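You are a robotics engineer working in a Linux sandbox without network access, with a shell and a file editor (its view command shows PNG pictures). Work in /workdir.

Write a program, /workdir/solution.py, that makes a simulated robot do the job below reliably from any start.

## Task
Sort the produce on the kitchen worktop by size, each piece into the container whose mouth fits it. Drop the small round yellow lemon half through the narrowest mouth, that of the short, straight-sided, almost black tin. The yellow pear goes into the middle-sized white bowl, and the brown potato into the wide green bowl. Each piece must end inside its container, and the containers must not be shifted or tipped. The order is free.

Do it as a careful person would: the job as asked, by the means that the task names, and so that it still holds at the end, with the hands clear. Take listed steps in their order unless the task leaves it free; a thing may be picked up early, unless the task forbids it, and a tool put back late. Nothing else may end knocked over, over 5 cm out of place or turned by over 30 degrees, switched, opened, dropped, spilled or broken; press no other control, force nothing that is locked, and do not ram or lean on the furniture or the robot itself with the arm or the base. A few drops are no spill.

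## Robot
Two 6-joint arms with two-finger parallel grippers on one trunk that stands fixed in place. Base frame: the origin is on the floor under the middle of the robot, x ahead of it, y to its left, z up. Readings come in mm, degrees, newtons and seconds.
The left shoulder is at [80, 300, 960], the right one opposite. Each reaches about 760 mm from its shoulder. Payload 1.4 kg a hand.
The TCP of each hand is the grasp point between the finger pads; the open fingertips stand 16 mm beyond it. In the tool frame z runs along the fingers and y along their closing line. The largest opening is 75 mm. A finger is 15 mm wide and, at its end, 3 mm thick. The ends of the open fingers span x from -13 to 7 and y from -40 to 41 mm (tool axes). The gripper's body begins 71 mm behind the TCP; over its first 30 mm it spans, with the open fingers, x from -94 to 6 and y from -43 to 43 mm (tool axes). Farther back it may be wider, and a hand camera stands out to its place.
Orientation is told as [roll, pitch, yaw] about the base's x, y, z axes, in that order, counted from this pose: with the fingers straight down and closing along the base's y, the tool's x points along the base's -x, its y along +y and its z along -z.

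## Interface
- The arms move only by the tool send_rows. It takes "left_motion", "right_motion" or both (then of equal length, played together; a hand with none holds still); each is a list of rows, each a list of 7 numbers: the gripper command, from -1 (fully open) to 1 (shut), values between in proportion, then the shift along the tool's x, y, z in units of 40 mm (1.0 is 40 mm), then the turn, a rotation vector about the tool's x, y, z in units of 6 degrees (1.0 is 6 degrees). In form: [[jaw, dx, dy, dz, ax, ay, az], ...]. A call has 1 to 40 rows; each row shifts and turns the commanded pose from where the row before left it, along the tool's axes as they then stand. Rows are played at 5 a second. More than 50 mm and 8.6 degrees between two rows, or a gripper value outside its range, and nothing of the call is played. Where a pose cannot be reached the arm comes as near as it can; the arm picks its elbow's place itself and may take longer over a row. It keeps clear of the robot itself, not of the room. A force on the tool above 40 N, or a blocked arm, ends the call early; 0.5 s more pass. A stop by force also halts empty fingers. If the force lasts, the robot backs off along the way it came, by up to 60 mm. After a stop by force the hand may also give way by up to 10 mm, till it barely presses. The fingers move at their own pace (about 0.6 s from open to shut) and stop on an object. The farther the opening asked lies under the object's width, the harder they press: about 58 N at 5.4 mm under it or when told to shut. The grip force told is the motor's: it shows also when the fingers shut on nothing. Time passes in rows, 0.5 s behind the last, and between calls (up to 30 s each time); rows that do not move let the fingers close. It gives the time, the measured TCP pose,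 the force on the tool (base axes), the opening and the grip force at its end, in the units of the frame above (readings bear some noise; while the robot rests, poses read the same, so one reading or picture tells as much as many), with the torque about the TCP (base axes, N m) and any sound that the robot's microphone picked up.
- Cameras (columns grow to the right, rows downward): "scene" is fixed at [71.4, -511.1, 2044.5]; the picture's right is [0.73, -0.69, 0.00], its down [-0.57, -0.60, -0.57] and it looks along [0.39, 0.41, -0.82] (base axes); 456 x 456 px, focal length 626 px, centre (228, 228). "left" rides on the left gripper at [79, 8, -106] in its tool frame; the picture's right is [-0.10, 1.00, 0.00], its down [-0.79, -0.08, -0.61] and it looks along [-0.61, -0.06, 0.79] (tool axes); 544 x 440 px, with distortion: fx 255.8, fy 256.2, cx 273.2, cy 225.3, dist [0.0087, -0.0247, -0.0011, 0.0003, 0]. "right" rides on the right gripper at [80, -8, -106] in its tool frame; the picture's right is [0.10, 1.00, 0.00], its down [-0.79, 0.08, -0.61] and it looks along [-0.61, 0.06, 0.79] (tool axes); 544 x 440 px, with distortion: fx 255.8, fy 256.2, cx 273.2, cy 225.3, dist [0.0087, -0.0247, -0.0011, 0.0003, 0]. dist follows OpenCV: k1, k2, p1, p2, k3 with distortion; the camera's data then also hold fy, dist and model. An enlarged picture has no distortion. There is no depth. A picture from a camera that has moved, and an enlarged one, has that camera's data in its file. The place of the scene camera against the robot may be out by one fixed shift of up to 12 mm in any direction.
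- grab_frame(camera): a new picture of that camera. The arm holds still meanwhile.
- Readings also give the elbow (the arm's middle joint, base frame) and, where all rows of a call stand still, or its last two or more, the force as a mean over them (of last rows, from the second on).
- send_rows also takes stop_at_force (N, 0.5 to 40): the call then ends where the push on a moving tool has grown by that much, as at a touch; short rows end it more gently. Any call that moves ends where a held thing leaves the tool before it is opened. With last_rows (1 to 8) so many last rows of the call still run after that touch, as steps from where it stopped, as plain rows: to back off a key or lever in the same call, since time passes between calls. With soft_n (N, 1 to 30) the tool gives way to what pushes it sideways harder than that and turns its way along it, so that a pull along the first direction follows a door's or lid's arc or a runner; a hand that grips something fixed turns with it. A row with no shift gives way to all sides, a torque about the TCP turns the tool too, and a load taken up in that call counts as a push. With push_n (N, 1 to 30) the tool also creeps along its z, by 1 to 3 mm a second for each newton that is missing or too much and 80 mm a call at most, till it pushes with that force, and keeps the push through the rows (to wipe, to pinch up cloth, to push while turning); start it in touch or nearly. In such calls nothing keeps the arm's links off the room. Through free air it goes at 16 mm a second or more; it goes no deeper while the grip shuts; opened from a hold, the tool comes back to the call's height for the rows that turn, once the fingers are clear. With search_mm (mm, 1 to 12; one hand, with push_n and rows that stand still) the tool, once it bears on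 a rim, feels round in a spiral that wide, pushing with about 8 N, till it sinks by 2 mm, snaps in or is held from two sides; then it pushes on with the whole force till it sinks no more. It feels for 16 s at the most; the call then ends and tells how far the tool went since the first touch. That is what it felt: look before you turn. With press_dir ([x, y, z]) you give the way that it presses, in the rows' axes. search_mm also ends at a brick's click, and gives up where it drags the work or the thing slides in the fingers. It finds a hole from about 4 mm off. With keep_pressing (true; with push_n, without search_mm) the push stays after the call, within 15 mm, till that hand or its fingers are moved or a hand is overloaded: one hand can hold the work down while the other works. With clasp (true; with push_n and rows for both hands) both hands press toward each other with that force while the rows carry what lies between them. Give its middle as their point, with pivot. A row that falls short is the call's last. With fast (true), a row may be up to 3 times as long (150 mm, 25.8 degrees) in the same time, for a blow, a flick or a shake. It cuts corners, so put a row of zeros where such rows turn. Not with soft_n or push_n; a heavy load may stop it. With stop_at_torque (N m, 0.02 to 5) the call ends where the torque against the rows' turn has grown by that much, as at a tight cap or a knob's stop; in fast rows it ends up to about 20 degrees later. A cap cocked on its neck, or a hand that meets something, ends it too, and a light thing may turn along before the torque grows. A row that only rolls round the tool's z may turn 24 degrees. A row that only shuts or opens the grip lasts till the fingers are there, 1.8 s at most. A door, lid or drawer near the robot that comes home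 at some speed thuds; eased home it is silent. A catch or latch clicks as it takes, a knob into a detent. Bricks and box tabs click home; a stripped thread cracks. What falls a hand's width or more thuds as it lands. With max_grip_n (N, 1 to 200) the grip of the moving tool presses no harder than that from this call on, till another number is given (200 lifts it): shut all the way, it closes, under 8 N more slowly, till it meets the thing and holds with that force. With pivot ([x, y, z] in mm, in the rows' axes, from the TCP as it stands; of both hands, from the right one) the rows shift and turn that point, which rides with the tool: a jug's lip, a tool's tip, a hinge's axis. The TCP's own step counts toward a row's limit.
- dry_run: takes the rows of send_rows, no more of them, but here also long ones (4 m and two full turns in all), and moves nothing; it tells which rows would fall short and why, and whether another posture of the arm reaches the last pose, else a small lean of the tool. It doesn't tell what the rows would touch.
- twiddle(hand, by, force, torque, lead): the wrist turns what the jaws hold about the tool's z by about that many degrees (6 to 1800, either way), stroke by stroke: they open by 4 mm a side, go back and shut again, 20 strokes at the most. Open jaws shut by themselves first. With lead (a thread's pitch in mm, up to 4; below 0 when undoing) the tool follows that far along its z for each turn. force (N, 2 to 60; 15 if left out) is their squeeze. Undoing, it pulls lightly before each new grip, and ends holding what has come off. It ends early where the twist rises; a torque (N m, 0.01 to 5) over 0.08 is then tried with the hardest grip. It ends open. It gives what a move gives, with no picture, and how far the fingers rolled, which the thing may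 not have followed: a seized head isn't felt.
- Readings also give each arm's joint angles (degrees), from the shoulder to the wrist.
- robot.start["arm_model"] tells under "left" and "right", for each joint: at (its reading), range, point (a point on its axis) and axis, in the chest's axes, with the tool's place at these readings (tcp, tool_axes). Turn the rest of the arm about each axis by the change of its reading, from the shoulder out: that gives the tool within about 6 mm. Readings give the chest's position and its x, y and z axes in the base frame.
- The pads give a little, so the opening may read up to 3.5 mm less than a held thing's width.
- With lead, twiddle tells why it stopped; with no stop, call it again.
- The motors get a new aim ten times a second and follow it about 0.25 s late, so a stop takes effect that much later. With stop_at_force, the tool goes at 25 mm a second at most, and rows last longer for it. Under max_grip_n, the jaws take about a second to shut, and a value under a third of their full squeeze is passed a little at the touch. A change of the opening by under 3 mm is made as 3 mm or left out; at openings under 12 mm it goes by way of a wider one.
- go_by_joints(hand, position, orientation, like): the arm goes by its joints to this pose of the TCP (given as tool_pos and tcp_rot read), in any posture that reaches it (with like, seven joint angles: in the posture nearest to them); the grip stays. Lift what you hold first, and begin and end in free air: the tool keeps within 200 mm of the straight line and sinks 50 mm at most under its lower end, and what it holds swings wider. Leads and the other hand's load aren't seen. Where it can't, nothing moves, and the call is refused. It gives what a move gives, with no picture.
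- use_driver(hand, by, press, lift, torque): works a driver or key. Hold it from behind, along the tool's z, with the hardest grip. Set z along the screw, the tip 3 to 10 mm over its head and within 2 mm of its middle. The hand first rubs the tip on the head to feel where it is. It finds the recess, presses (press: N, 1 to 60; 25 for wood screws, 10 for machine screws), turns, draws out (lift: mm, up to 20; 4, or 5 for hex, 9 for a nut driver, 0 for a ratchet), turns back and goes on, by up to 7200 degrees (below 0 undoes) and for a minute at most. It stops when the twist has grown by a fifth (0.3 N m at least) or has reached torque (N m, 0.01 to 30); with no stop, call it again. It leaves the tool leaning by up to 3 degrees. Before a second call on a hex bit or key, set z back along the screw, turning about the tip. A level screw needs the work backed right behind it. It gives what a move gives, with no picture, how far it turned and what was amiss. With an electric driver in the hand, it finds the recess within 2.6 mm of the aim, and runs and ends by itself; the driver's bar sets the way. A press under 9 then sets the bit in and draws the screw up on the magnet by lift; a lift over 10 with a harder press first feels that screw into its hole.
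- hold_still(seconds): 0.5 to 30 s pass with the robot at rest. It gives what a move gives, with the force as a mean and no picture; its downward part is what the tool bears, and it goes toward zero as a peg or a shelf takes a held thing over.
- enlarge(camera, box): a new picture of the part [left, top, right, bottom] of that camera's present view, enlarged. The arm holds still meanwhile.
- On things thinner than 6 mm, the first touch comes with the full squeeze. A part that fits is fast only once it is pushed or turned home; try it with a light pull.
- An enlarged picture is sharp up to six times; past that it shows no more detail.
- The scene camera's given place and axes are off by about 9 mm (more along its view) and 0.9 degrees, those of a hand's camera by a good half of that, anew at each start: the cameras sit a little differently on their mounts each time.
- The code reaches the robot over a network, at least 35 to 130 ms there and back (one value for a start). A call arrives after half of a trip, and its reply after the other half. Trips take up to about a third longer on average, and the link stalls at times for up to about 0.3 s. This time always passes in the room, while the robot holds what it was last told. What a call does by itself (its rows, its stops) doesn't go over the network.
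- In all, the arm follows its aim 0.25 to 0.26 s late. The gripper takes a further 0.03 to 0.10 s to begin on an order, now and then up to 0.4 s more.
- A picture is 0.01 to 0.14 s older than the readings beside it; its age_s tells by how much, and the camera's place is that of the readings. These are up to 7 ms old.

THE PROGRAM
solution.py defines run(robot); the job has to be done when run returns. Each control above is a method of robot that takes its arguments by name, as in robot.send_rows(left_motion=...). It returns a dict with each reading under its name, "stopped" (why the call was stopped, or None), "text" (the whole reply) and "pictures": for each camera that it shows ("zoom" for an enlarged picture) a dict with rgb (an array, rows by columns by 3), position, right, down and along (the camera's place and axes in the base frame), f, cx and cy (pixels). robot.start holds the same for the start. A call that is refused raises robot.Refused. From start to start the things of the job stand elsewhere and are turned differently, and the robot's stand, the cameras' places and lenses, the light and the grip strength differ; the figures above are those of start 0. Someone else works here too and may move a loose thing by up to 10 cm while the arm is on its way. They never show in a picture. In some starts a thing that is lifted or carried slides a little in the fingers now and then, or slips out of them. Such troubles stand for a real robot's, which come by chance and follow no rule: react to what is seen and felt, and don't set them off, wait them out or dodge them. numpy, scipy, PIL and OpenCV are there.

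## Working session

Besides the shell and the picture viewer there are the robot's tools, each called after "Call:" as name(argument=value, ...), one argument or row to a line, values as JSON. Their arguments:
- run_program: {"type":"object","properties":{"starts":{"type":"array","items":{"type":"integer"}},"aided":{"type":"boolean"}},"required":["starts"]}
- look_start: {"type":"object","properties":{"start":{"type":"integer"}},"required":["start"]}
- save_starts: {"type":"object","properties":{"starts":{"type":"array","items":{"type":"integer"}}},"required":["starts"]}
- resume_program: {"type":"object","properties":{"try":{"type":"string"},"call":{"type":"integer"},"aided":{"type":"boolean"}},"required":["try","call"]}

Start 0 reads:
t: 0.0
left_tool_pos: [397.2, 299.7, 885.6]
left_tcp_rot: [0.3, -0.1, -0.5]
left_force: [0.9, -0.9, 0.8]
left_wrist_torque: [0.03, 0.0, -0.02]
left_gripper_width: 75.0
left_finger_force: 0.0
left_joint angles: [0.3, 26.7, 0.0, 93.2, 60.0, 90.3, -0.2]
left_elbow: [198.9, 298.9, 1196.0]
right_tool_pos: [397.4, -302.9, 884.4]
right_tcp_rot: [-0.3, -0.2, 0.1]
right_force: [0.3, -0.7, 0.9]
right_wrist_torque: [0.0, 0.0, 0.02]
right_gripper_width: 75.0
right_finger_force: 0.1
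right_joint angles: [-0.3, 26.7, 0.0, 93.4, 59.7, 90.3, -0.3]
right_elbow: [198.9, -300.9, 1195.9]
chest position: [0.1, -0.1, 960.0]
chest axes: [[1.0, 0.0, 0.0], [0.0, 1.0, 0.0], [0.0, 0.0, 1.0]]
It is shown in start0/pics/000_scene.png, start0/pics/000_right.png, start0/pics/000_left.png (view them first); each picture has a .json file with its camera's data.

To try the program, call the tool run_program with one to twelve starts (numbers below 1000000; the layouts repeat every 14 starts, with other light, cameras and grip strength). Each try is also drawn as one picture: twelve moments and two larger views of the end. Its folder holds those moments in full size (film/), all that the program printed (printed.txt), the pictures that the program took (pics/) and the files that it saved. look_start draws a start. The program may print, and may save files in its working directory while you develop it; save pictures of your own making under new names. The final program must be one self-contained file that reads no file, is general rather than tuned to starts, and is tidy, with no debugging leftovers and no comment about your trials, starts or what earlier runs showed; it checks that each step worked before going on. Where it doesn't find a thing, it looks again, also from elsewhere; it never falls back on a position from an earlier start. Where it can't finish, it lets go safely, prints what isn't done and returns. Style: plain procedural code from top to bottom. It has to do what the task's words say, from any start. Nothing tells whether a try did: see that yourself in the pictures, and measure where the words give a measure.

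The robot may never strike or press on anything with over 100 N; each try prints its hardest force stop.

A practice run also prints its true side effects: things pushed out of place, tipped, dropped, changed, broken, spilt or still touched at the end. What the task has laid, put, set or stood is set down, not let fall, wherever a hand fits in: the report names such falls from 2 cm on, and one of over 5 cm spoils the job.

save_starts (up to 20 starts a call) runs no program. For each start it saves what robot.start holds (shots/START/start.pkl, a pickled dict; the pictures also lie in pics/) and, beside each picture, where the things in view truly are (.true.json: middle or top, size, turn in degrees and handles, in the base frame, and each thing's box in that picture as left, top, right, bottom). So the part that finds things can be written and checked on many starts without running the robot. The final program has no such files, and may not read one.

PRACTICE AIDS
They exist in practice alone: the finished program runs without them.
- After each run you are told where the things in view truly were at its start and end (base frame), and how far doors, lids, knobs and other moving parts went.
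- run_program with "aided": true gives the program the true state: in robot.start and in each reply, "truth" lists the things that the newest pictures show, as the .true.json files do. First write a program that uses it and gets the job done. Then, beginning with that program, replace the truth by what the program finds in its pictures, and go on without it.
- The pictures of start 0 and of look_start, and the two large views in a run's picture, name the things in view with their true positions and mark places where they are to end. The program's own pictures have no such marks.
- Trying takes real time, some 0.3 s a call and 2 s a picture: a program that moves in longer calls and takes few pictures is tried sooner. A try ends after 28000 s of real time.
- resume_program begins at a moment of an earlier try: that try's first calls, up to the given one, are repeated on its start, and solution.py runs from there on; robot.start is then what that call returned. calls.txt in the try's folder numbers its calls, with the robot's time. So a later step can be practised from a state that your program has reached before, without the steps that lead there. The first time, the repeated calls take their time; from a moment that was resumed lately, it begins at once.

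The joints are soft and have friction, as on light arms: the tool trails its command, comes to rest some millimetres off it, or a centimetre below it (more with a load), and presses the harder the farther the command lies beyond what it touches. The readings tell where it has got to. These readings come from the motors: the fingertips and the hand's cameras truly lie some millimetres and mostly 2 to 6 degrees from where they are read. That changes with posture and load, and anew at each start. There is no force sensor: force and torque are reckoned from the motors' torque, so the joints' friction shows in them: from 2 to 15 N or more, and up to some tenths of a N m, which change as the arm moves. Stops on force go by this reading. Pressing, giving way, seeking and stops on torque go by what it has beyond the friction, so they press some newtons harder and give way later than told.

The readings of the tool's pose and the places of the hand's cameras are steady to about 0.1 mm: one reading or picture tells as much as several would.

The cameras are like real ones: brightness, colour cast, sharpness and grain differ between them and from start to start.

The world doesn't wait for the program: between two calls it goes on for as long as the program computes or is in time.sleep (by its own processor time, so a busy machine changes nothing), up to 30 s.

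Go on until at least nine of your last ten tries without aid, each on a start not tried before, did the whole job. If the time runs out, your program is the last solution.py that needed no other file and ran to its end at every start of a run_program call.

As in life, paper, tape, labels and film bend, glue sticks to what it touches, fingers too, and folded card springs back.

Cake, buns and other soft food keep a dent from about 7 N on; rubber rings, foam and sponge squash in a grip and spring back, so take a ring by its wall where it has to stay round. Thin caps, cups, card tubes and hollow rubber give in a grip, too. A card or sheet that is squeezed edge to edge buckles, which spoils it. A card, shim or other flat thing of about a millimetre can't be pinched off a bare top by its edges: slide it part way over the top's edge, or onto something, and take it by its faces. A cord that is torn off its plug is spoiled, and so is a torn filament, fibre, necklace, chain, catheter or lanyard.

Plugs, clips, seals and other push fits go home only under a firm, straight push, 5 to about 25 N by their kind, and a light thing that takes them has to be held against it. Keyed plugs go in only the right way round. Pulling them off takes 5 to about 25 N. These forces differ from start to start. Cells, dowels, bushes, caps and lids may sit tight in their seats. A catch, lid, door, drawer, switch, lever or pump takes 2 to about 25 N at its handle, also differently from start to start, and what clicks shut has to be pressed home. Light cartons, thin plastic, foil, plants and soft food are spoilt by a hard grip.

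```bash
cd /workdir; ls -laR . | head -50; cat start0/pics/*.json; nproc; python3 -c "import cv2, scipy, numpy; print(cv2.__version__, scipy.__version__, numpy.__version__)"
```

```text
.:
total 16
drwxr-xr-x  4 agent agent 4096 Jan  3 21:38 .
drwxr-xr-x 22 root  root  4096 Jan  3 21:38 ..
drwxr-xr-x  2 agent agent 4096 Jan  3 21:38 pics
drwxr-xr-x  3 agent agent 4096 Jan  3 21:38 start0

./pics:
total 8
drwxr-xr-x 2 agent agent 4096 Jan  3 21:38 .
drwxr-xr-x 4 agent agent 4096 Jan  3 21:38 ..

./start0:
total 12
drwxr-xr-x 3 agent agent 4096 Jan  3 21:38 .
drwxr-xr-x 4 agent agent 4096 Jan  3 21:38 ..
drwxr-xr-x 2 agent agent 4096 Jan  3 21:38 pics

./start0/pics:
total 1052
drwxr-xr-x 2 agent agent   4096 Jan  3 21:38 .
drwxr-xr-x 3 agent agent   4096 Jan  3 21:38 ..
-rw-r--r-- 1 agent agent    275 Jan  1  1970 000_left.json
-rw-r--r-- 1 agent agent 321385 Jan  1  1970 000_left.png
-rw-r--r-- 1 agent agent    276 Jan  1  1970 000_right.json
-rw-r--r-- 1 agent agent 333634 Jan  1  1970 000_right.png
-rw-r--r-- 1 agent agent    195 Jan  1  1970 000_scene.json
-rw-r--r-- 1 agent agent 393772 Jan  1  1970 000_scene.png
{"position": [317.4, 308.0, 991.9], "right": [0.1058, 0.9944, 0.0058], "down": [0.7856, -0.0872, 0.6126], "along": [0.6097, -0.0603, -0.7904], "f": 255.8, "cx": 273.2, "cy": 225.3, "fy": 256.2, "dist": [0.0087, -0.0247, -0.0011, 0.0003, 0], "model": "radial", "age_s": 0.016}{"position": [316.9, -311.0, 990.1], "right": [-0.0985, 0.9951, -0.0062], "down": [0.7849, 0.0816, 0.6143], "along": [0.6118, 0.0556, -0.7891], "f": 255.8, "cx": 273.2, "cy": 225.3, "fy": 256.2, "dist": [0.0087, -0.0247, -0.0011, 0.0003, 0], "model": "radial", "age_s": 0.019}{"position": [71.4, -511.1, 2044.5], "right": [0.7262, -0.6875, 0.0], "down": [-0.5672, -0.5991, -0.5652], "along":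 [0.3886, 0.4104, -0.825], "f": 626.4, "cx": 228.0, "cy": 228.0, "age_s": 0.054}2
4.12.0 1.16.1 2.3.5
```

View /workdir/start0/pics/000_scene.png

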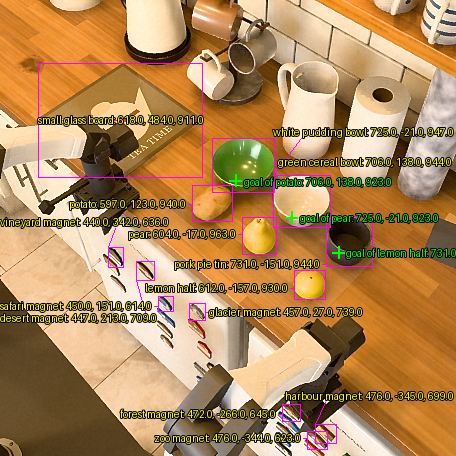

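View /workdir/start0/pics/000_right.png

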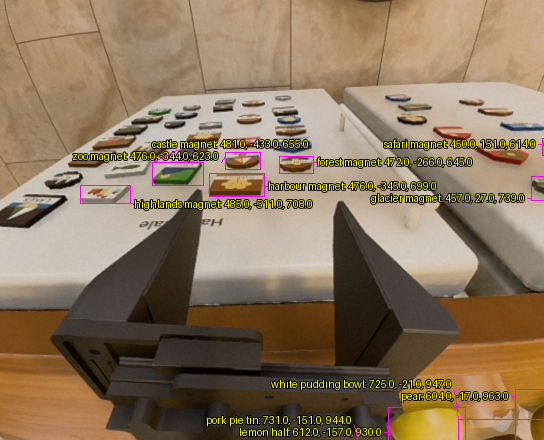

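View /workdir/start0/pics/000_left.png

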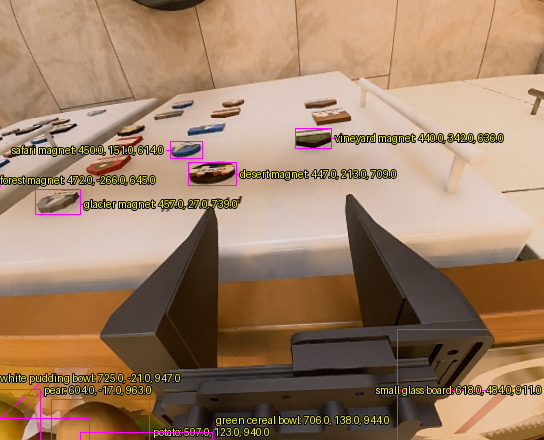

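Call:
save_starts(
  starts=[0,1,2,3,4,5,6,7,8,9,10,11,12,13,14,15,16,17,18,19],
)

```text
shots/0: start.pkl, pics/000_scene.true.json, pics/000_right.true.json, pics/000_left.true.json
shots/1: start.pkl, pics/000_scene.true.json, pics/000_right.true.json, pics/000_left.true.json
shots/2: start.pkl, pics/000_scene.true.json, pics/000_right.true.json, pics/000_left.true.json
shots/3: start.pkl, pics/000_scene.true.json, pics/000_right.true.json, pics/000_left.true.json
shots/4: start.pkl, pics/000_scene.true.json, pics/000_right.true.json, pics/000_left.true.json
shots/5: start.pkl, pics/000_scene.true.json, pics/000_right.true.json, pics/000_left.true.json
shots/6: start.pkl, pics/000_scene.true.json, pics/000_right.true.json, pics/000_left.true.json
shots/7: start.pkl, pics/000_scene.true.json, pics/000_right.true.json, pics/000_left.true.json
shots/8: start.pkl, pics/000_scene.true.json, pics/000_right.true.json, pics/000_left.true.json
shots/9: start.pkl, pics/000_scene.true.json, pics/000_right.true.json, pics/000_left.true.json
shots/10: start.pkl, pics/000_scene.true.json, pics/000_right.true.json, pics/000_left.true.json
shots/11: start.pkl, pics/000_scene.true.json, pics/000_right.true.json, pics/000_left.true.json
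shots/12: start.pkl, pics/000_scene.true.json, pics/000_right.true.json, pics/000_left.true.json
shots/13: start.pkl, pics/000_scene.true.json, pics/000_right.true.json, pics/000_left.true.json
shots/14: start.pkl, pics/000_scene.true.json, pics/000_right.true.json, pics/000_left.true.json
shots/15: start.pkl, pics/000_scene.true.json, pics/000_right.true.json, pics/000_left.true.json
shots/16: start.pkl, pics/000_scene.true.json, pics/000_right.true.json, pics/000_left.true.json
shots/17: start.pkl, pics/000_scene.true.json, pics/000_right.true.json, pics/000_left.true.json
shots/18: start.pkl, pics/000_scene.true.json, pics/000_right.true.json, pics/000_left.true.json
shots/19: start.pkl, pics/000_scene.true.json, pics/000_right.true.json, pics/000_left.true.json
```

```bash
cd /workdir; ls shots/0/pics; cat shots/0/pics/000_scene.true.json; python3 -c "
import pickle
s=pickle.load(open('shots/0/start.pkl','rb'))
for k,v in s.items():
    if k=='pictures':
        for c,p in v.items(): print(c,{a:(b if a!='rgb' else b.shape) for a,b in p.items()})
    else: print(k,repr(v))
"
```

```text
000_left.json
000_left.png
000_left.true.json
000_right.json
000_right.png
000_right.true.json
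000_scene.json
000_scene.png
000_scene.true.json
{"time_s": 0.0, "things": [{"name": "pear", "centre": [604.0, -17.0, 963.0], "size": [70.0, 69.0, 99.0], "yaw": 3.0, "tilt": 0, "foot_top_z": [914.0, 1013.0], "box": [242, 217, 276, 254]}, {"name": "white pudding bowl", "centre": [725.0, -21.0, 947.0], "size": [120.0, 114.0, 66.0], "yaw": 3.0, "tilt": 0, "foot_top_z": [914.0, 980.0], "box": [273, 175, 330, 227]}, {"name": "potato", "centre": [597.0, 123.0, 940.0], "size": [91.0, 66.0, 53.0], "yaw": 3.0, "tilt": 0, "foot_top_z": [914.0, 966.0], "box": [192, 185, 232, 221]}, {"name": "green cereal bowl", "centre": [706.0, 138.0, 944.0], "size": [140.0, 133.0, 61.0], "yaw": 3.0, "tilt": 0, "foot_top_z": [914.0, 975.0], "box": [212, 138, 274, 192]}, {"name": "lemon half", "centre": [612.0, -157.0, 930.0], "size": [65.0, 65.0, 32.0], "yaw": 3.0, "tilt": 0, "foot_top_z": [914.0, 946.0], "box": [294, 270, 325, 299]}, {"name": "pork pie tin", "centre": [731.0, -151.0, 944.0], "size": [90.0, 90.0, 60.0], "yaw": 3.0, "tilt": 0, "foot_top_z": [914.0, 974.0], "box": [326, 216, 372, 266]}, {"name": "desert magnet", "centre": [447.0, 213.0, 709.0], "size": [58.0, 46.0, 7.0], "yaw": -87.0, "tilt": 90, "foot_top_z": [682.0, 735.0], "box": [136, 261, 154, 280]}, {"name": "harbour magnet", "centre": [476.0, -345.0, 699.0], "size": [63.0, 45.0, 7.0], "yaw": -87.0, "tilt": 90, "foot_top_z": [674.0, 723.0], "box": [315, 424, 336, 443]}, {"name": "forest magnet", "centre": [472.0, -266.0, 645.0], "size": [48.0, 41.0, 7.0], "yaw": -87.0, "tilt": 90, "foot_top_z": [623.0, 667.0], "box": [282, 404, 300, 421]}, {"name": "vineyard magnet", "centre": [440.0, 342.0, 636.0], "size": [49.0, 54.0, 7.0], "yaw": -87.0, "tilt": 90, "foot_top_z": [608.0, 664.0], "box": [108, 247, 123, 267]}, {"name": "zoo magnet",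 "centre": [476.0, -344.0, 623.0], "size": [52.0, 47.0, 7.0], "yaw": -87.0, "tilt": 90, "foot_top_z": [596.0, 650.0], "box": [307, 431, 327, 449]}, {"name": "castle magnet", "centre": [481.0, -433.0, 655.0], "size": [48.0, 59.0, 7.0], "yaw": -87.0, "tilt": 90, "foot_top_z": [623.0, 687.0]}, {"name": "highlands magnet", "centre": [485.0, -511.0, 708.0], "size": [45.0, 34.0, 7.0], "yaw": -87.0, "tilt": 90, "foot_top_z": [688.0, 727.0]}, {"name": "small glass board", "centre": [618.0, 484.0, 911.0], "size": [280.0, 300.0, 5.0], "yaw": 3.0, "tilt": 0, "foot_top_z": [909.0, 914.0], "box": [38, 63, 202, 177]}, {"name": "safari magnet", "centre": [450.0, 151.0, 614.0], "size": [46.0, 46.0, 7.0], "yaw": -87.0, "tilt": 90, "foot_top_z": [591.0, 637.0], "box": [158, 296, 173, 311]}, {"name": "glacier magnet", "centre": [457.0, 27.0, 739.0], "size": [47.0, 42.0, 7.0], "yaw": -87.0, "tilt": 90, "foot_top_z": [716.0, 762.0], "box": [189, 303, 205, 320]}]}stopped None
text 't: 0.0\nleft_tool_pos: [397.2, 299.7, 885.6]\nleft_tcp_rot: [0.3, -0.1, -0.5]\nleft_force: [0.9, -0.9, 0.8]\nleft_wrist_torque: [0.03, 0.0, -0.02]\nleft_gripper_width: 75.0\nleft_finger_force: 0.0\nleft_joint angles: [0.3, 26.7, 0.0, 93.2, 60.0, 90.3, -0.2]\nleft_elbow: [198.9, 298.9, 1196.0]\nright_tool_pos: [397.4, -302.9, 884.4]\nright_tcp_rot: [-0.3, -0.2, 0.1]\nright_force: [0.3, -0.7, 0.9]\nright_wrist_torque: [0.0, 0.0, 0.02]\nright_gripper_width: 75.0\nright_finger_force: 0.1\nright_joint angles: [-0.3, 26.7, 0.0, 93.4, 59.7, 90.3, -0.3]\nright_elbow: [198.9, -300.9, 1195.9]\nchest position: [0.1, -0.1, 960.0]\nchest axes: [[1.0, 0.0, 0.0], [0.0, 1.0, 0.0], [0.0, 0.0, 1.0]]'
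t 0.0
left_tool_pos [397.2, 299.7, 885.6]
left_tcp_rot [0.3, -0.1, -0.5]
left_force [0.9, -0.9, 0.8]
left_wrist_torque [0.03, 0.0, -0.02]
left_gripper_width 75.0
left_finger_force 0.0
left_joint angles [0.3, 26.7, 0.0, 93.2, 60.0, 90.3, -0.2]
left_elbow [198.9, 298.9, 1196.0]
right_tool_pos [397.4, -302.9, 884.4]
right_tcp_rot [-0.3, -0.2, 0.1]
right_force [0.3, -0.7, 0.9]
right_wrist_torque [0.0, 0.0, 0.02]
right_gripper_width 75.0
right_finger_force 0.1
right_joint angles [-0.3, 26.7, 0.0, 93.4, 59.7, 90.3, -0.3]
right_elbow [198.9, -300.9, 1195.9]
chest position [0.1, -0.1, 960.0]
chest axes [[1.0, 0.0, 0.0], [0.0, 1.0, 0.0], [0.0, 0.0, 1.0]]
scene {'position': array([  71.4, -511.1, 2044.5]), 'right': array([ 0.7262, -0.6875,  0.    ]), 'down': array([-0.5672, -0.5991, -0.5652]), 'along': array([ 0.3886,  0.4104, -0.825 ]), 'f': 626.4, 'cx': 228.0, 'cy': 228.0, 'age_s': 0.054, 'rgb': (456, 456, 3)}
right {'position': array([ 316.9, -311. ,  990.1]), 'right': array([-0.0985,  0.9951, -0.0062]), 'down': array([0.7849, 0.0816, 0.6143]), 'along': array([ 0.6118,  0.0556, -0.7891]), 'f': 255.8, 'cx': 273.2, 'cy': 225.3, 'fy': 256.2, 'dist': array([ 0.0087, -0.0247, -0.0011,  0.0003,  0.    ]), 'model': 'radial', 'age_s': 0.019, 'rgb': (440, 544, 3)}
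left {'position': array([317.4, 308. , 991.9]), 'right': array([0.1058, 0.9944, 0.0058]), 'down': array([ 0.7856, -0.0872,  0.6126]), 'along': array([ 0.6097, -0.0603, -0.7904]), 'f': 255.8, 'cx': 273.2, 'cy': 225.3, 'fy': 256.2, 'dist': array([ 0.0087, -0.0247, -0.0011,  0.0003,  0.    ]), 'model': 'radial', 'age_s': 0.016, 'rgb': (440, 544, 3)}
arm_model {'left': {'at': [0.25, 26.68, 0.0, 93.21, 60.02, 90.34, -0.23], 'range': [[-148.0, 173.0], [-88.0, 118.0], [0.0, 0.0], [2.0, 175.0], [-88.0, 88.0], [2.0, 178.0], [-118.0, 118.0]], 'point': [[60.0, 300.0, -40.9], [80.0, 299.9, 0.0], [80.0, 299.9, 0.0], [198.5, 299.4, 235.9], [440.8, 298.3, 165.8], [480.5, 298.1, 91.9], [441.0, 298.5, 56.5]], 'axis': [[0.0, 0.0, -1.0], [0.0044, 1.0, 0.0], [0.0, 0.0, 0.0], [0.0044, 1.0, 0.0], [0.0044, 1.0, 0.0], [1.0, -0.0044, 0.0016], [-0.0016, -0.006, 1.0]], 'slides': [False, False, False, False, False, False, False], 'tcp': [397.2, 299.7, -74.5], 'tool_axes': [[-1.0, 0.0085, -0.0015], [0.0085, 0.9999, 0.006], [0.0016, 0.006, -1.0]]}, 'right': {'at': [-0.28, 26.73, 0.0, 93.38, 59.69, 90.32, -0.34], 'range': [[-148.0, 173.0], [-88.0, 118.0], [0.0, 0.0], [2.0, 175.0], [-88.0, 88.0], [2.0, 178.0], [-118.0, 118.0]], 'point': [[60.0, -300.0, -40.9], [80.0, -300.1, 0.0], [80.0, -300.1, 0.0], [198.8, -300.7, 235.8], [440.8, -301.9, 164.8], [480.5, -302.1, 90.9], [441.1, -302.1, 55.5]], 'axis': [[0.0, 0.0, 1.0], [0.0049, 1.0, 0.0], [0.0, 0.0, 0.0], [0.0049, 1.0, 0.0], [0.0049, 1.0, 0.0], [-1.0, 0.0049, -0.0034], [0.0033, -0.0056, -1.0]], 'slides': [False, False, False, False, False, False, False], 'tcp': [397.6, -302.9, -75.7], 'tool_axes': [[-1.0, -0.0009, -0.0033], [-0.0009, 1.0, -0.0056], [0.0033, -0.0056, -1.0]]}}
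```

```bash
cd /workdir; mkdir -p dev; python3 -c "
import pickle,numpy as np
from PIL import Image
ims=[pickle.load(open(f'shots/{i}/start.pkl','rb'))['pictures']['scene']['rgb'] for i in range(20)]
print([i.shape for i in ims])
for k in range(3):
    sub=ims[k*6:k*6+6]
    Image.fromarray(np.vstack([np.hstack(sub[:3]),np.hstack(sub[3:])])).save(f'dev/m{k}.png')
"
```

```text
[(456, 456, 3), (456, 456, 3), (456, 456, 3), (456, 456, 3), (456, 456, 3), (456, 456, 3), (456, 456, 3), (456, 456, 3), (456, 456, 3), (456, 456, 3), (456, 456, 3), (456, 456, 3), (456, 456, 3), (456, 456, 3), (456, 456, 3), (456, 456, 3), (456, 456, 3), (456, 456, 3), (456, 456, 3), (456, 456, 3)]
```

View /workdir/dev/m0.png

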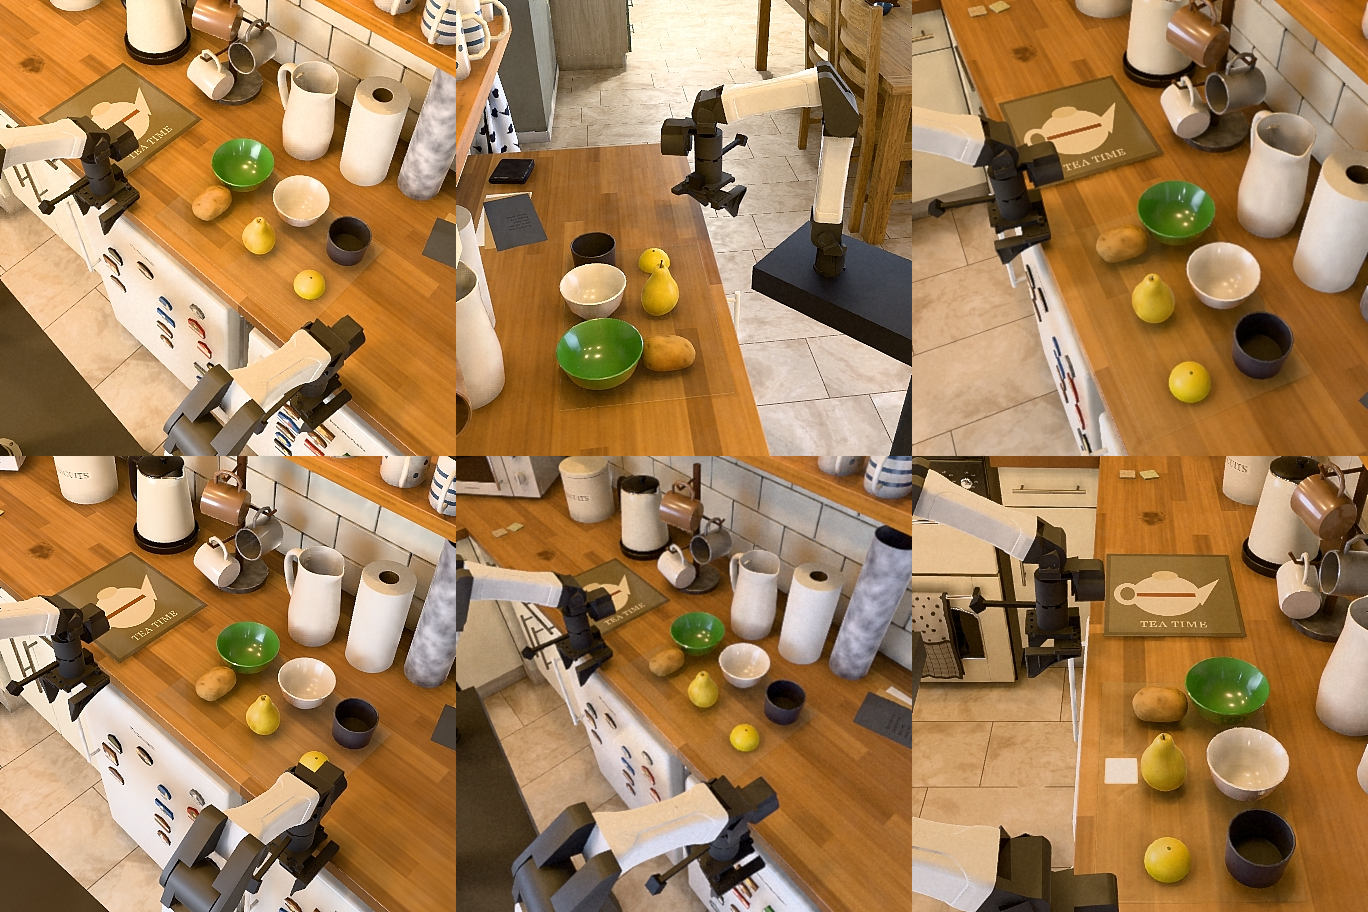

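View /workdir/dev/m1.png

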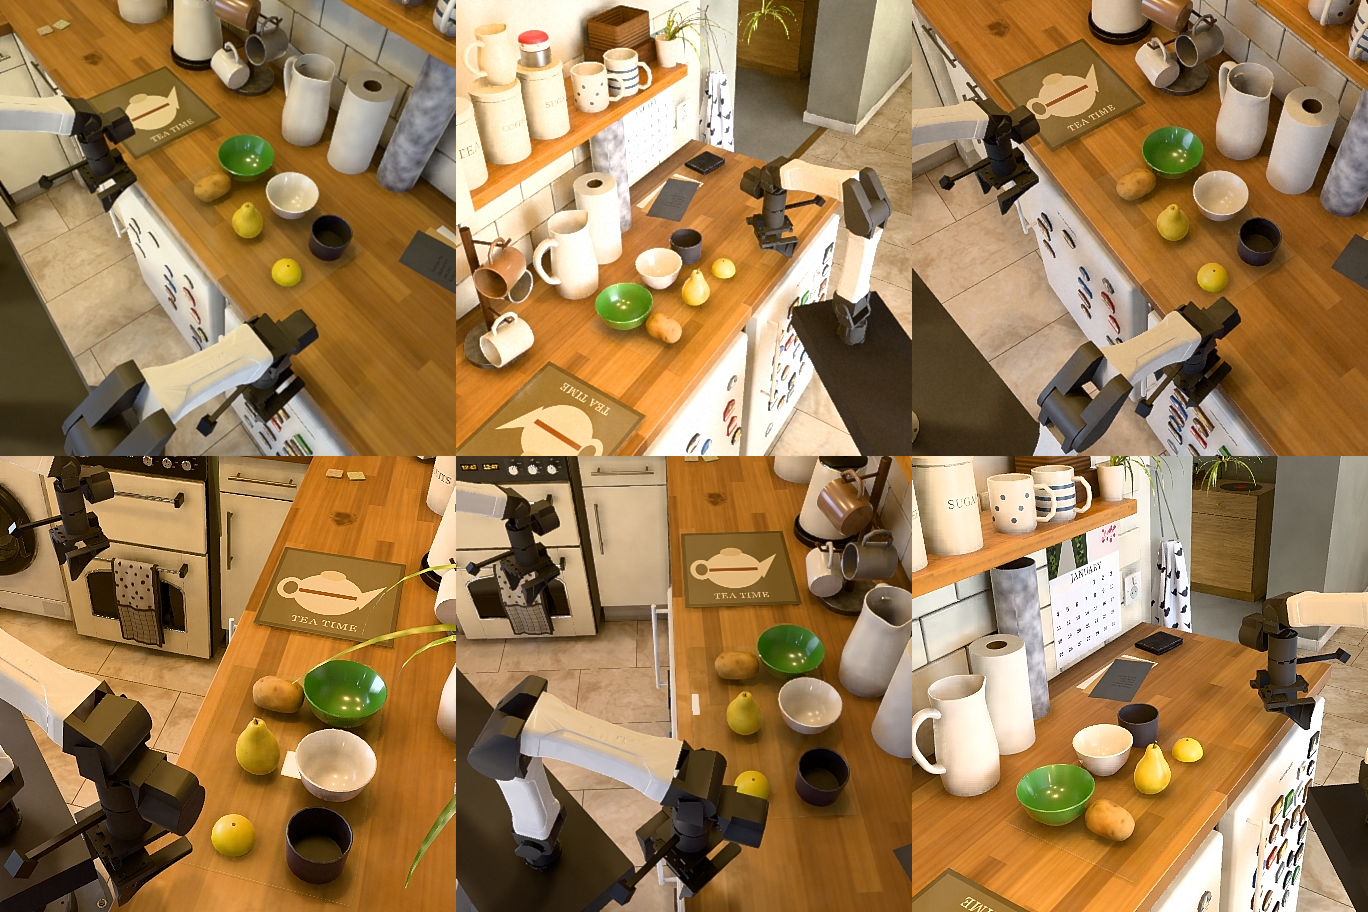

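View /workdir/dev/m2.png

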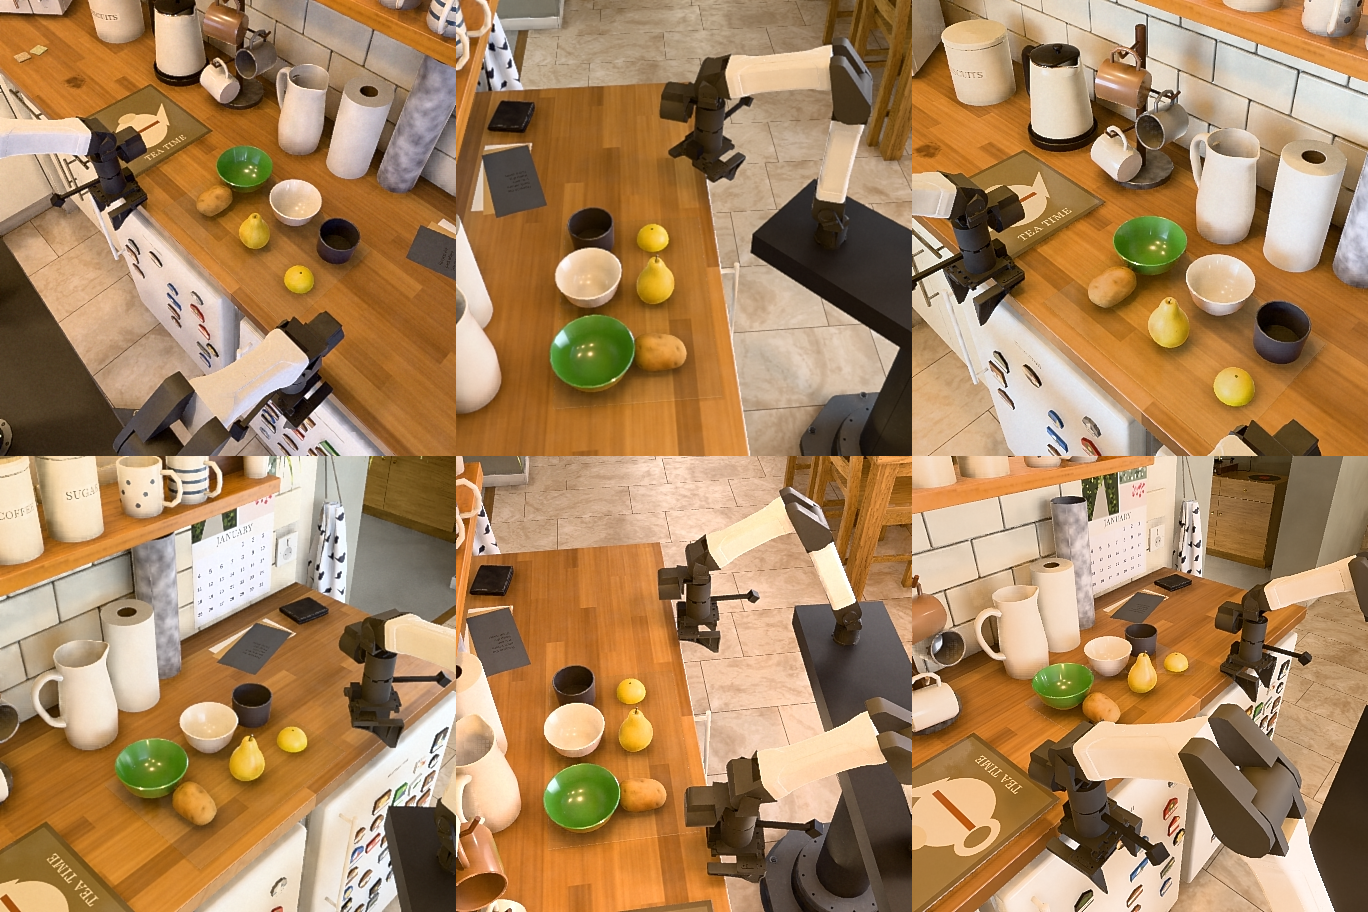

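```bash
cd /workdir; python3 -c "
import pickle,json,numpy as np
for i in range(20):
    s=pickle.load(open(f'shots/{i}/start.pkl','rb'))
    p=s['pictures']['scene']
    print(i,p['position'],p['along'],p['f'],s['left_tool_pos'],s['right_tool_pos'],s['chest position'], s['pictures']['left']['f'])
    for t in json.load(open(f'shots/{i}/pics/000_scene.true.json'))['things']:
        if 'magnet' in t['name']: continue
        print('    ',t['name'],t['centre'],t['size'],t['yaw'],t['tilt'],t['foot_top_z'])
"
```

```text
0 [  71.4 -511.1 2044.5] [ 0.3886  0.4104 -0.825 ] 626.4 [397.2, 299.7, 885.6] [397.4, -302.9, 884.4] [0.1, -0.1, 960.0] 255.8
     pear [604.0, -17.0, 963.0] [70.0, 69.0, 99.0] 3.0 0 [914.0, 1013.0]
     white pudding bowl [725.0, -21.0, 947.0] [120.0, 114.0, 66.0] 3.0 0 [914.0, 980.0]
     potato [597.0, 123.0, 940.0] [91.0, 66.0, 53.0] 3.0 0 [914.0, 966.0]
     green cereal bowl [706.0, 138.0, 944.0] [140.0, 133.0, 61.0] 3.0 0 [914.0, 975.0]
     lemon half [612.0, -157.0, 930.0] [65.0, 65.0, 32.0] 3.0 0 [914.0, 946.0]
     pork pie tin [731.0, -151.0, 944.0] [90.0, 90.0, 60.0] 3.0 0 [914.0, 974.0]
     small glass board [618.0, 484.0, 911.0] [280.0, 300.0, 5.0] 3.0 0 [909.0, 914.0]
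1 [1100.4  171.8 1695.8] [-0.6369 -0.5327 -0.5573] 626.4 [395.6, 303.1, 884.8] [158.4, -531.7, 983.7] [-0.0, -0.0, 960.2] 255.8
     pear [454.0, -446.0, 974.0] [70.0, 69.0, 99.0] -43.0 0 [925.0, 1024.0]
     white pudding bowl [535.0, -535.0, 958.0] [120.0, 114.0, 66.0] -43.0 0 [925.0, 991.0]
     potato [550.0, -344.0, 951.0] [91.0, 66.0, 53.0] -43.0 0 [925.0, 977.0]
     green cereal bowl [637.0, -412.0, 956.0] [140.0, 133.0, 61.0] -43.0 0 [925.0, 986.0]
     lemon half [358.0, -548.0, 941.0] [65.0, 65.0, 32.0] -43.0 0 [925.0, 957.0]
     pork pie tin [446.0, -630.0, 955.0] [90.0, 90.0, 60.0] -43.0 0 [925.0, 985.0]
     large glass board [490.0, -466.0, 922.0] [280.0, 420.0, 5.0] -43.0 0 [920.0, 925.0]
2 [ 381.5 -466.3 1770. ] [ 0.2257  0.62   -0.7515] 610.5 [396.9, 298.7, 887.6] [397.1, -303.2, 884.2] [-0.0, -0.0, 960.1] 255.8
     pear [604.0, 36.0, 969.0] [70.0, 69.0, 99.0] 3.0 0 [920.0, 1019.0]
     white pudding bowl [724.0, 31.0, 953.0] [120.0, 114.0, 66.0] 3.0 0 [920.0, 986.0]
     potato [597.0, 175.0, 946.0] [91.0, 66.0, 53.0] 3.0 0 [920.0, 972.0]
     green cereal bowl [706.0, 191.0, 951.0] [140.0, 133.0, 61.0] 3.0 0 [920.0, 981.0]
     lemon half [611.0, -104.0, 936.0] [65.0, 65.0, 32.0] 3.0 0 [920.0, 952.0]
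     pork pie tin [730.0, -98.0, 950.0] [90.0, 90.0, 60.0] 3.0 0 [920.0, 980.0]
3 [ -31.5 -548.7 1977.2] [ 0.486   0.4207 -0.7661] 626.4 [399.5, 299.4, 885.3] [397.3, -297.0, 884.2] [-0.1, 0.1, 959.9] 255.8
     pear [622.0, -85.0, 969.0] [70.0, 69.0, 99.0] -5.0 0 [919.0, 1018.0]
     white pudding bowl [741.0, -105.0, 952.0] [120.0, 114.0, 66.0] -5.0 0 [919.0, 985.0]
     potato [633.0, 54.0, 945.0] [91.0, 66.0, 53.0] -5.0 0 [919.0, 972.0]
     green cereal bowl [744.0, 55.0, 950.0] [140.0, 133.0, 61.0] -5.0 0 [919.0, 981.0]
     lemon half [611.0, -225.0, 935.0] [65.0, 65.0, 32.0] -5.0 0 [919.0, 951.0]
     pork pie tin [730.0, -235.0, 949.0] [90.0, 90.0, 60.0] -5.0 0 [919.0, 979.0]
     small glass board [703.0, 410.0, 917.0] [280.0, 300.0, 5.0] -5.0 0 [914.0, 919.0]
4 [ 242.4 -486.7 1692.9] [ 0.3489  0.5483 -0.76  ] 422.9 [397.8, 297.8, 886.7] [396.9, -300.4, 885.2] [0.0, -0.0, 960.1] 255.8
     pear [615.0, 15.0, 964.0] [70.0, 69.0, 99.0] 6.0 0 [914.0, 1013.0]
     white pudding bowl [736.0, 19.0, 947.0] [120.0, 114.0, 66.0] 6.0 0 [914.0, 980.0]
     potato [600.0, 154.0, 941.0] [91.0, 66.0, 53.0] 6.0 0 [914.0, 967.0]
     green cereal bowl [708.0, 177.0, 945.0] [140.0, 133.0, 61.0] 6.0 0 [914.0, 976.0]
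     lemon half [631.0, -124.0, 930.0] [65.0, 65.0, 32.0] 6.0 0 [914.0, 947.0]
     pork pie tin [751.0, -110.0, 944.0] [90.0, 90.0, 60.0] 6.0 0 [914.0, 974.0]
     small glass board [599.0, 517.0, 912.0] [280.0, 300.0, 5.0] 6.0 0 [909.0, 914.0]
5 [ 525.1 -616.7 1679.7] [ 0.06    0.7249 -0.6863] 625.8 [398.7, 303.2, 885.2] [396.7, -297.6, 884.4] [-0.1, 0.0, 959.9] 255.8
     pear [615.0, -26.0, 962.0] [70.0, 69.0, 99.0] -4.0 0 [912.0, 1011.0]
     white pudding bowl [734.0, -44.0, 946.0] [120.0, 114.0, 66.0] -4.0 0 [912.0, 979.0]
     potato [624.0, 114.0, 939.0] [91.0, 66.0, 53.0] -4.0 0 [912.0, 965.0]
     green cereal bowl [734.0, 117.0, 943.0] [140.0, 133.0, 61.0] -4.0 0 [912.0, 974.0]
     lemon half [606.0, -166.0, 929.0] [65.0, 65.0, 32.0] -4.0 0 [912.0, 945.0]
     pork pie tin [726.0, -173.0, 943.0] [90.0, 90.0, 60.0] -4.0 0 [912.0, 973.0]
6 [ 260.3 -426.8 1740.7] [ 0.3521  0.4652 -0.8122] 429.1 [393.5, 297.7, 890.7] [396.5, -300.3, 885.0] [-0.1, -0.1, 960.1] 255.8
     pear [627.0, -9.0, 959.0] [70.0, 69.0, 99.0] 0.0 0 [910.0, 1009.0]
     white pudding bowl [747.0, -19.0, 943.0] [120.0, 114.0, 66.0] 0.0 0 [910.0, 976.0]
     potato [626.0, 131.0, 936.0] [91.0, 66.0, 53.0] 0.0 0 [910.0, 963.0]
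     green cereal bowl [736.0, 141.0, 941.0] [140.0, 133.0, 61.0] 0.0 0 [910.0, 971.0]
     lemon half [628.0, -149.0, 926.0] [65.0, 65.0, 32.0] 0.0 0 [910.0, 942.0]
     pork pie tin [748.0, -149.0, 940.0] [90.0, 90.0, 60.0] 0.0 0 [910.0, 970.0]
7 [ 726.2  673.1 2034.2] [-0.195  -0.7698 -0.6077] 626.4 [399.2, 298.0, 886.5] [158.8, -536.7, 985.6] [0.0, 0.1, 960.0] 255.8
     pear [422.0, -463.0, 965.0] [70.0, 69.0, 99.0] -47.0 0 [915.0, 1014.0]
     white pudding bowl [496.0, -558.0, 948.0] [120.0, 114.0, 66.0] -47.0 0 [915.0, 981.0]
     potato [525.0, -368.0, 941.0] [91.0, 66.0, 53.0] -47.0 0 [915.0, 968.0]
     green cereal bowl [607.0, -442.0, 946.0] [140.0, 133.0, 61.0] -47.0 0 [915.0, 976.0]
     lemon half [319.0, -558.0, 931.0] [65.0, 65.0, 32.0] -47.0 0 [915.0, 947.0]
     pork pie tin [400.0, -646.0, 945.0] [90.0, 90.0, 60.0] -47.0 0 [915.0, 975.0]
     large glass board [456.0, -486.0, 913.0] [280.0, 420.0, 5.0] -47.0 0 [910.0, 915.0]
8 [  96.6 -552.2 2065.8] [ 0.3738  0.4187 -0.8276] 626.4 [397.8, 303.3, 885.2] [396.0, -303.4, 884.4] [0.1, -0.1, 960.1] 255.8
     pear [630.0, -52.0, 963.0] [70.0, 69.0, 99.0] -7.0 0 [914.0, 1012.0]
     white pudding bowl [748.0, -76.0, 947.0] [120.0, 114.0, 66.0] -7.0 0 [914.0, 980.0]
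     potato [647.0, 87.0, 940.0] [91.0, 66.0, 53.0] -7.0 0 [914.0, 966.0]
     green cereal bowl [757.0, 84.0, 944.0] [140.0, 133.0, 61.0] -7.0 0 [914.0, 975.0]
     lemon half [614.0, -191.0, 930.0] [65.0, 65.0, 32.0] -7.0 0 [914.0, 946.0]
     pork pie tin [733.0, -205.0, 944.0] [90.0, 90.0, 60.0] -7.0 0 [914.0, 974.0]
9 [  84.4 -973.3 1701.5] [ 0.3661  0.6175 -0.6962] 626.4 [396.5, 297.6, 885.1] [161.5, -540.2, 983.1] [0.0, 0.1, 959.9] 255.8
     pear [449.0, -448.0, 963.0] [70.0, 69.0, 99.0] -47.0 0 [914.0, 1013.0]
     white pudding bowl [523.0, -542.0, 947.0] [120.0, 114.0, 66.0] -47.0 0 [914.0, 980.0]
     potato [551.0, -352.0, 940.0] [91.0, 66.0, 53.0] -47.0 0 [914.0, 966.0]
     green cereal bowl [633.0, -426.0, 944.0] [140.0, 133.0, 61.0] -47.0 0 [914.0, 975.0]
     lemon half [346.0, -543.0, 930.0] [65.0, 65.0, 32.0] -47.0 0 [914.0, 946.0]
     pork pie tin [428.0, -631.0, 944.0] [90.0, 90.0, 60.0] -47.0 0 [914.0, 974.0]
     large glass board [483.0, -470.0, 911.0] [280.0, 420.0, 5.0] -47.0 0 [909.0, 914.0]Traceback (most recent call last):
  File "<string>", line 9, in <module>
    print('    ',t['name'],t['centre'],t['size'],t['yaw'],t['tilt'],t['foot_top_z'])
                                       ~^^^^^^^^
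KeyError: 'size'
```

```bash
cd /workdir; python3 -c "
import pickle,json,numpy as np
for i in range(9,20):
    s=pickle.load(open(f'shots/{i}/start.pkl','rb'))
    p=s['pictures']['scene']
    print(i,p['position'],p['along'],p['f'],s['left_tool_pos'],s['left_tcp_rot'],s['right_tool_pos'],s['right_tcp_rot'],s['right_joint angles'])
    for t in json.load(open(f'shots/{i}/pics/000_scene.true.json'))['things']:
        if 'magnet' in t['name']: continue
        if 'size' not in t: print('   ',t); continue
        if t['name'] in ('pear','pork pie tin') or 'bowl' not in t['name'] and t['name'] not in ('potato','lemon half'): print('    ',t['name'],t['centre'],t['size'],t['yaw'],t['tilt'],t['foot_top_z'])
"
```

```text
9 [  84.4 -973.3 1701.5] [ 0.3661  0.6175 -0.6962] 626.4 [396.5, 297.6, 885.1] [-0.4, 0.1, -0.6] [161.5, -540.2, 983.1] [0.0, -0.2, -0.2] [-58.9, 1.8, 0.0, 102.0, 76.1, 89.8, -58.8]
     pear [449.0, -448.0, 963.0] [70.0, 69.0, 99.0] -47.0 0 [914.0, 1013.0]
     pork pie tin [428.0, -631.0, 944.0] [90.0, 90.0, 60.0] -47.0 0 [914.0, 974.0]
     large glass board [483.0, -470.0, 911.0] [280.0, 420.0, 5.0] -47.0 0 [909.0, 914.0]
    {'name': 'grey envelope', 'centre': [398.0, -913.0, 910.0], 'corners': [[502.0, -847.0, 909.0], [408.0, -790.0, 909.0], [294.0, -979.0, 910.0], [388.0, -1035.0, 909.0]], 'top_z': 911.0, 'own_corners': [[294.0, -979.0, 910.0], [388.0, -1035.0, 909.0], [502.0, -847.0, 909.0], [408.0, -790.0, 909.0]], 'lies_open': 1.0}
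10 [ -30.7 -777.9 1792.8] [ 0.4512  0.4623 -0.7633] 550.5 [397.0, 298.2, 885.7] [-0.3, -0.1, -0.4] [157.1, -533.7, 981.4] [0.2, 0.8, -0.1] [-58.6, 0.7, 0.0, 103.7, 76.2, 90.5, -58.4]
     pear [487.0, -386.0, 971.0] [70.0, 69.0, 99.0] -41.0 0 [922.0, 1021.0]
     pork pie tin [487.0, -571.0, 952.0] [90.0, 90.0, 60.0] -41.0 0 [922.0, 982.0]
     large glass board [524.0, -405.0, 919.0] [280.0, 420.0, 5.0] -41.0 0 [917.0, 922.0]
11 [ 602.4  579.9 1654.1] [-0.088  -0.8741 -0.4778] 626.4 [397.5, 300.5, 885.1] [-0.4, -0.1, -0.1] [157.5, -533.8, 980.0] [0.4, 0.9, -0.1] [-58.5, 1.0, 0.0, 103.8, 76.1, 90.5, -58.4]
     pear [493.0, -388.0, 968.0] [70.0, 69.0, 99.0] -38.0 0 [919.0, 1018.0]
     pork pie tin [501.0, -572.0, 949.0] [90.0, 90.0, 60.0] -38.0 0 [919.0, 979.0]
     large glass board [530.0, -405.0, 916.0] [280.0, 420.0, 5.0] -38.0 0 [914.0, 919.0]
12 [ 221.9 -406.7 1737.6] [ 0.382   0.4536 -0.8052] 432.5 [396.4, 297.5, 886.6] [-0.5, 0.0, -0.6] [397.2, -300.0, 885.3] [-0.5, -0.2, 0.5] [0.3, 26.6, 0.0, 93.3, 59.9, 90.4, -0.2]
     pear [613.0, -9.0, 965.0] [70.0, 69.0, 99.0] 2.0 0 [915.0, 1014.0]
     pork pie tin [739.0, -144.0, 946.0] [90.0, 90.0, 60.0] 2.0 0 [915.0, 976.0]
     small glass board [633.0, 492.0, 913.0] [280.0, 300.0, 5.0] 2.0 0 [910.0, 915.0]
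13 [ 957.5   86.6 1864.1] [-0.5098 -0.4565 -0.7292] 626.4 [396.9, 298.2, 884.6] [-0.3, 0.0, -0.5] [157.8, -537.5, 983.5] [-0.5, 0.2, -0.2] [-58.9, 0.7, 0.0, 103.0, 75.9, 90.4, -58.7]
     pear [457.0, -441.0, 970.0] [70.0, 69.0, 99.0] -44.0 0 [920.0, 1019.0]
     pork pie tin [447.0, -625.0, 950.0] [90.0, 90.0, 60.0] -44.0 0 [920.0, 980.0]
     large glass board [493.0, -461.0, 918.0] [280.0, 420.0, 5.0] -44.0 0 [915.0, 920.0]
14 [ 161.3 -428.3 1689. ] [ 0.5026  0.5466 -0.6698] 566.1 [397.0, 300.5, 885.6] [-0.3, -0.1, 0.0] [397.5, -302.9, 884.2] [-0.3, -0.2, 0.1] [-0.3, 26.7, 0.0, 93.4, 59.7, 90.3, -0.3]
     pear [604.0, -17.0, 965.0] [70.0, 69.0, 99.0] 3.0 0 [916.0, 1014.0]
     pork pie tin [731.0, -151.0, 946.0] [90.0, 90.0, 60.0] 3.0 0 [916.0, 976.0]
     small glass board [618.0, 484.0, 913.0] [280.0, 300.0, 5.0] 3.0 0 [911.0, 916.0]
15 [ 450.8  461.5 1819.5] [ 0.0275 -0.801  -0.598 ] 626.4 [395.9, 300.0, 884.9] [-0.5, 0.2, -0.2] [159.1, -536.2, 979.6] [0.9, 0.4, -0.2] [-58.9, 1.8, 0.0, 102.9, 76.2, 89.8, -58.7]
     pear [454.0, -446.0, 970.0] [70.0, 69.0, 99.0] -43.0 0 [921.0, 1020.0]
     pork pie tin [446.0, -630.0, 951.0] [90.0, 90.0, 60.0] -43.0 0 [921.0, 981.0]
     large glass board [490.0, -466.0, 918.0] [280.0, 420.0, 5.0] -43.0 0 [916.0, 921.0]
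16 [ 603.3  826.6 1958.6] [-0.0541 -0.6642 -0.7456] 626.4 [396.0, 300.1, 886.8] [0.6, 0.2, -0.5] [397.3, -300.3, 884.1] [0.5, 0.0, 0.0] [-0.3, 26.8, 0.0, 93.3, 59.8, 89.5, -0.3]
     pear [604.0, 36.0, 963.0] [70.0, 69.0, 99.0] 3.0 0 [914.0, 1013.0]
     pork pie tin [730.0, -98.0, 944.0] [90.0, 90.0, 60.0] 3.0 0 [914.0, 974.0]
17 [ 153.4  580.  1529.8] [ 0.4685 -0.6585 -0.589 ] 423.0 [399.6, 300.7, 885.7] [-0.3, -0.6, 0.0] [397.7, -300.6, 884.7] [0.5, -0.2, 0.0] [-0.3, 26.7, 0.0, 93.3, 59.8, 89.5, -0.3]
     pear [622.0, -85.0, 972.0] [70.0, 69.0, 99.0] -5.0 0 [923.0, 1022.0]
     pork pie tin [730.0, -235.0, 953.0] [90.0, 90.0, 60.0] -5.0 0 [923.0, 983.0]
     small glass board [703.0, 410.0, 920.0] [280.0, 300.0, 5.0] -5.0 0 [918.0, 923.0]
18 [ 275.5  437.  1774.1] [ 0.3946 -0.5252 -0.754 ] 592.0 [397.9, 297.9, 886.0] [-0.3, -0.3, -0.6] [396.1, -303.0, 884.1] [-0.4, 0.2, 0.1] [-0.3, 26.8, 0.0, 93.4, 60.0, 90.4, -0.3]
     pear [615.0, 15.0, 964.0] [70.0, 69.0, 99.0] 6.0 0 [915.0, 1014.0]
     pork pie tin [751.0, -110.0, 945.0] [90.0, 90.0, 60.0] 6.0 0 [915.0, 975.0]
     small glass board [599.0, 517.0, 912.0] [280.0, 300.0, 5.0] 6.0 0 [910.0, 915.0]
19 [ 741.3 -560.1 1600.6] [-0.2917  0.853  -0.4329] 626.4 [157.6, 534.0, 982.4] [0.0, 0.6, 0.0] [396.5, -299.7, 884.4] [-0.3, 0.0, 0.5] [0.2, 26.7, 0.0, 93.4, 59.9, 90.3, -0.3]
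     pear [453.0, 417.0, 966.0] [70.0, 69.0, 99.0] 41.0 0 [916.0, 1015.0]
     pork pie tin [636.0, 391.0, 946.0] [90.0, 90.0, 60.0] 41.0 0 [916.0, 976.0]
     small glass board [153.0, 819.0, 914.0] [280.0, 300.0, 5.0] 41.0 0 [911.0, 916.0]
     large glass board [477.0, 451.0, 914.0] [280.0, 420.0, 5.0] 41.0 0 [911.0, 916.0]
```

Call:
look_start(
  start=1,
)

```text
t: 0.0
left_tool_pos: [395.6, 303.1, 884.8]
left_tcp_rot: [0.3, 0.3, -0.1]
left_force: [-1.1, 0.6, -1.5]
left_wrist_torque: [0.0, -0.02, -0.01]
left_gripper_width: 75.0
left_finger_force: 0.0
left_joint angles: [-0.3, 26.8, 0.0, 93.3, 60.3, 90.3, -0.4]
left_elbow: [198.9, 301.0, 1196.1]
right_tool_pos: [158.4, -531.7, 983.7]
right_tcp_rot: [0.1, -0.1, -0.3]
right_force: [0.8, 0.0, -0.5]
right_wrist_torque: [-0.04, 0.02, -0.01]
right_gripper_width: 75.0
right_finger_force: 0.0
right_joint angles: [-58.5, 0.0, 0.0, 103.8, 76.2, 89.9, -58.3]
right_elbow: [70.0, -317.0, 1224.2]
chest position: [-0.0, -0.0, 960.2]
chest axes: [[1.0, 0.0, 0.0], [0.0, 1.0, 0.0], [0.0, 0.0, 1.0]]
pictures: runs/002_start1/pics/000_scene.png, runs/002_start1/pics/000_right.png, runs/002_start1/pics/000_left.png
```

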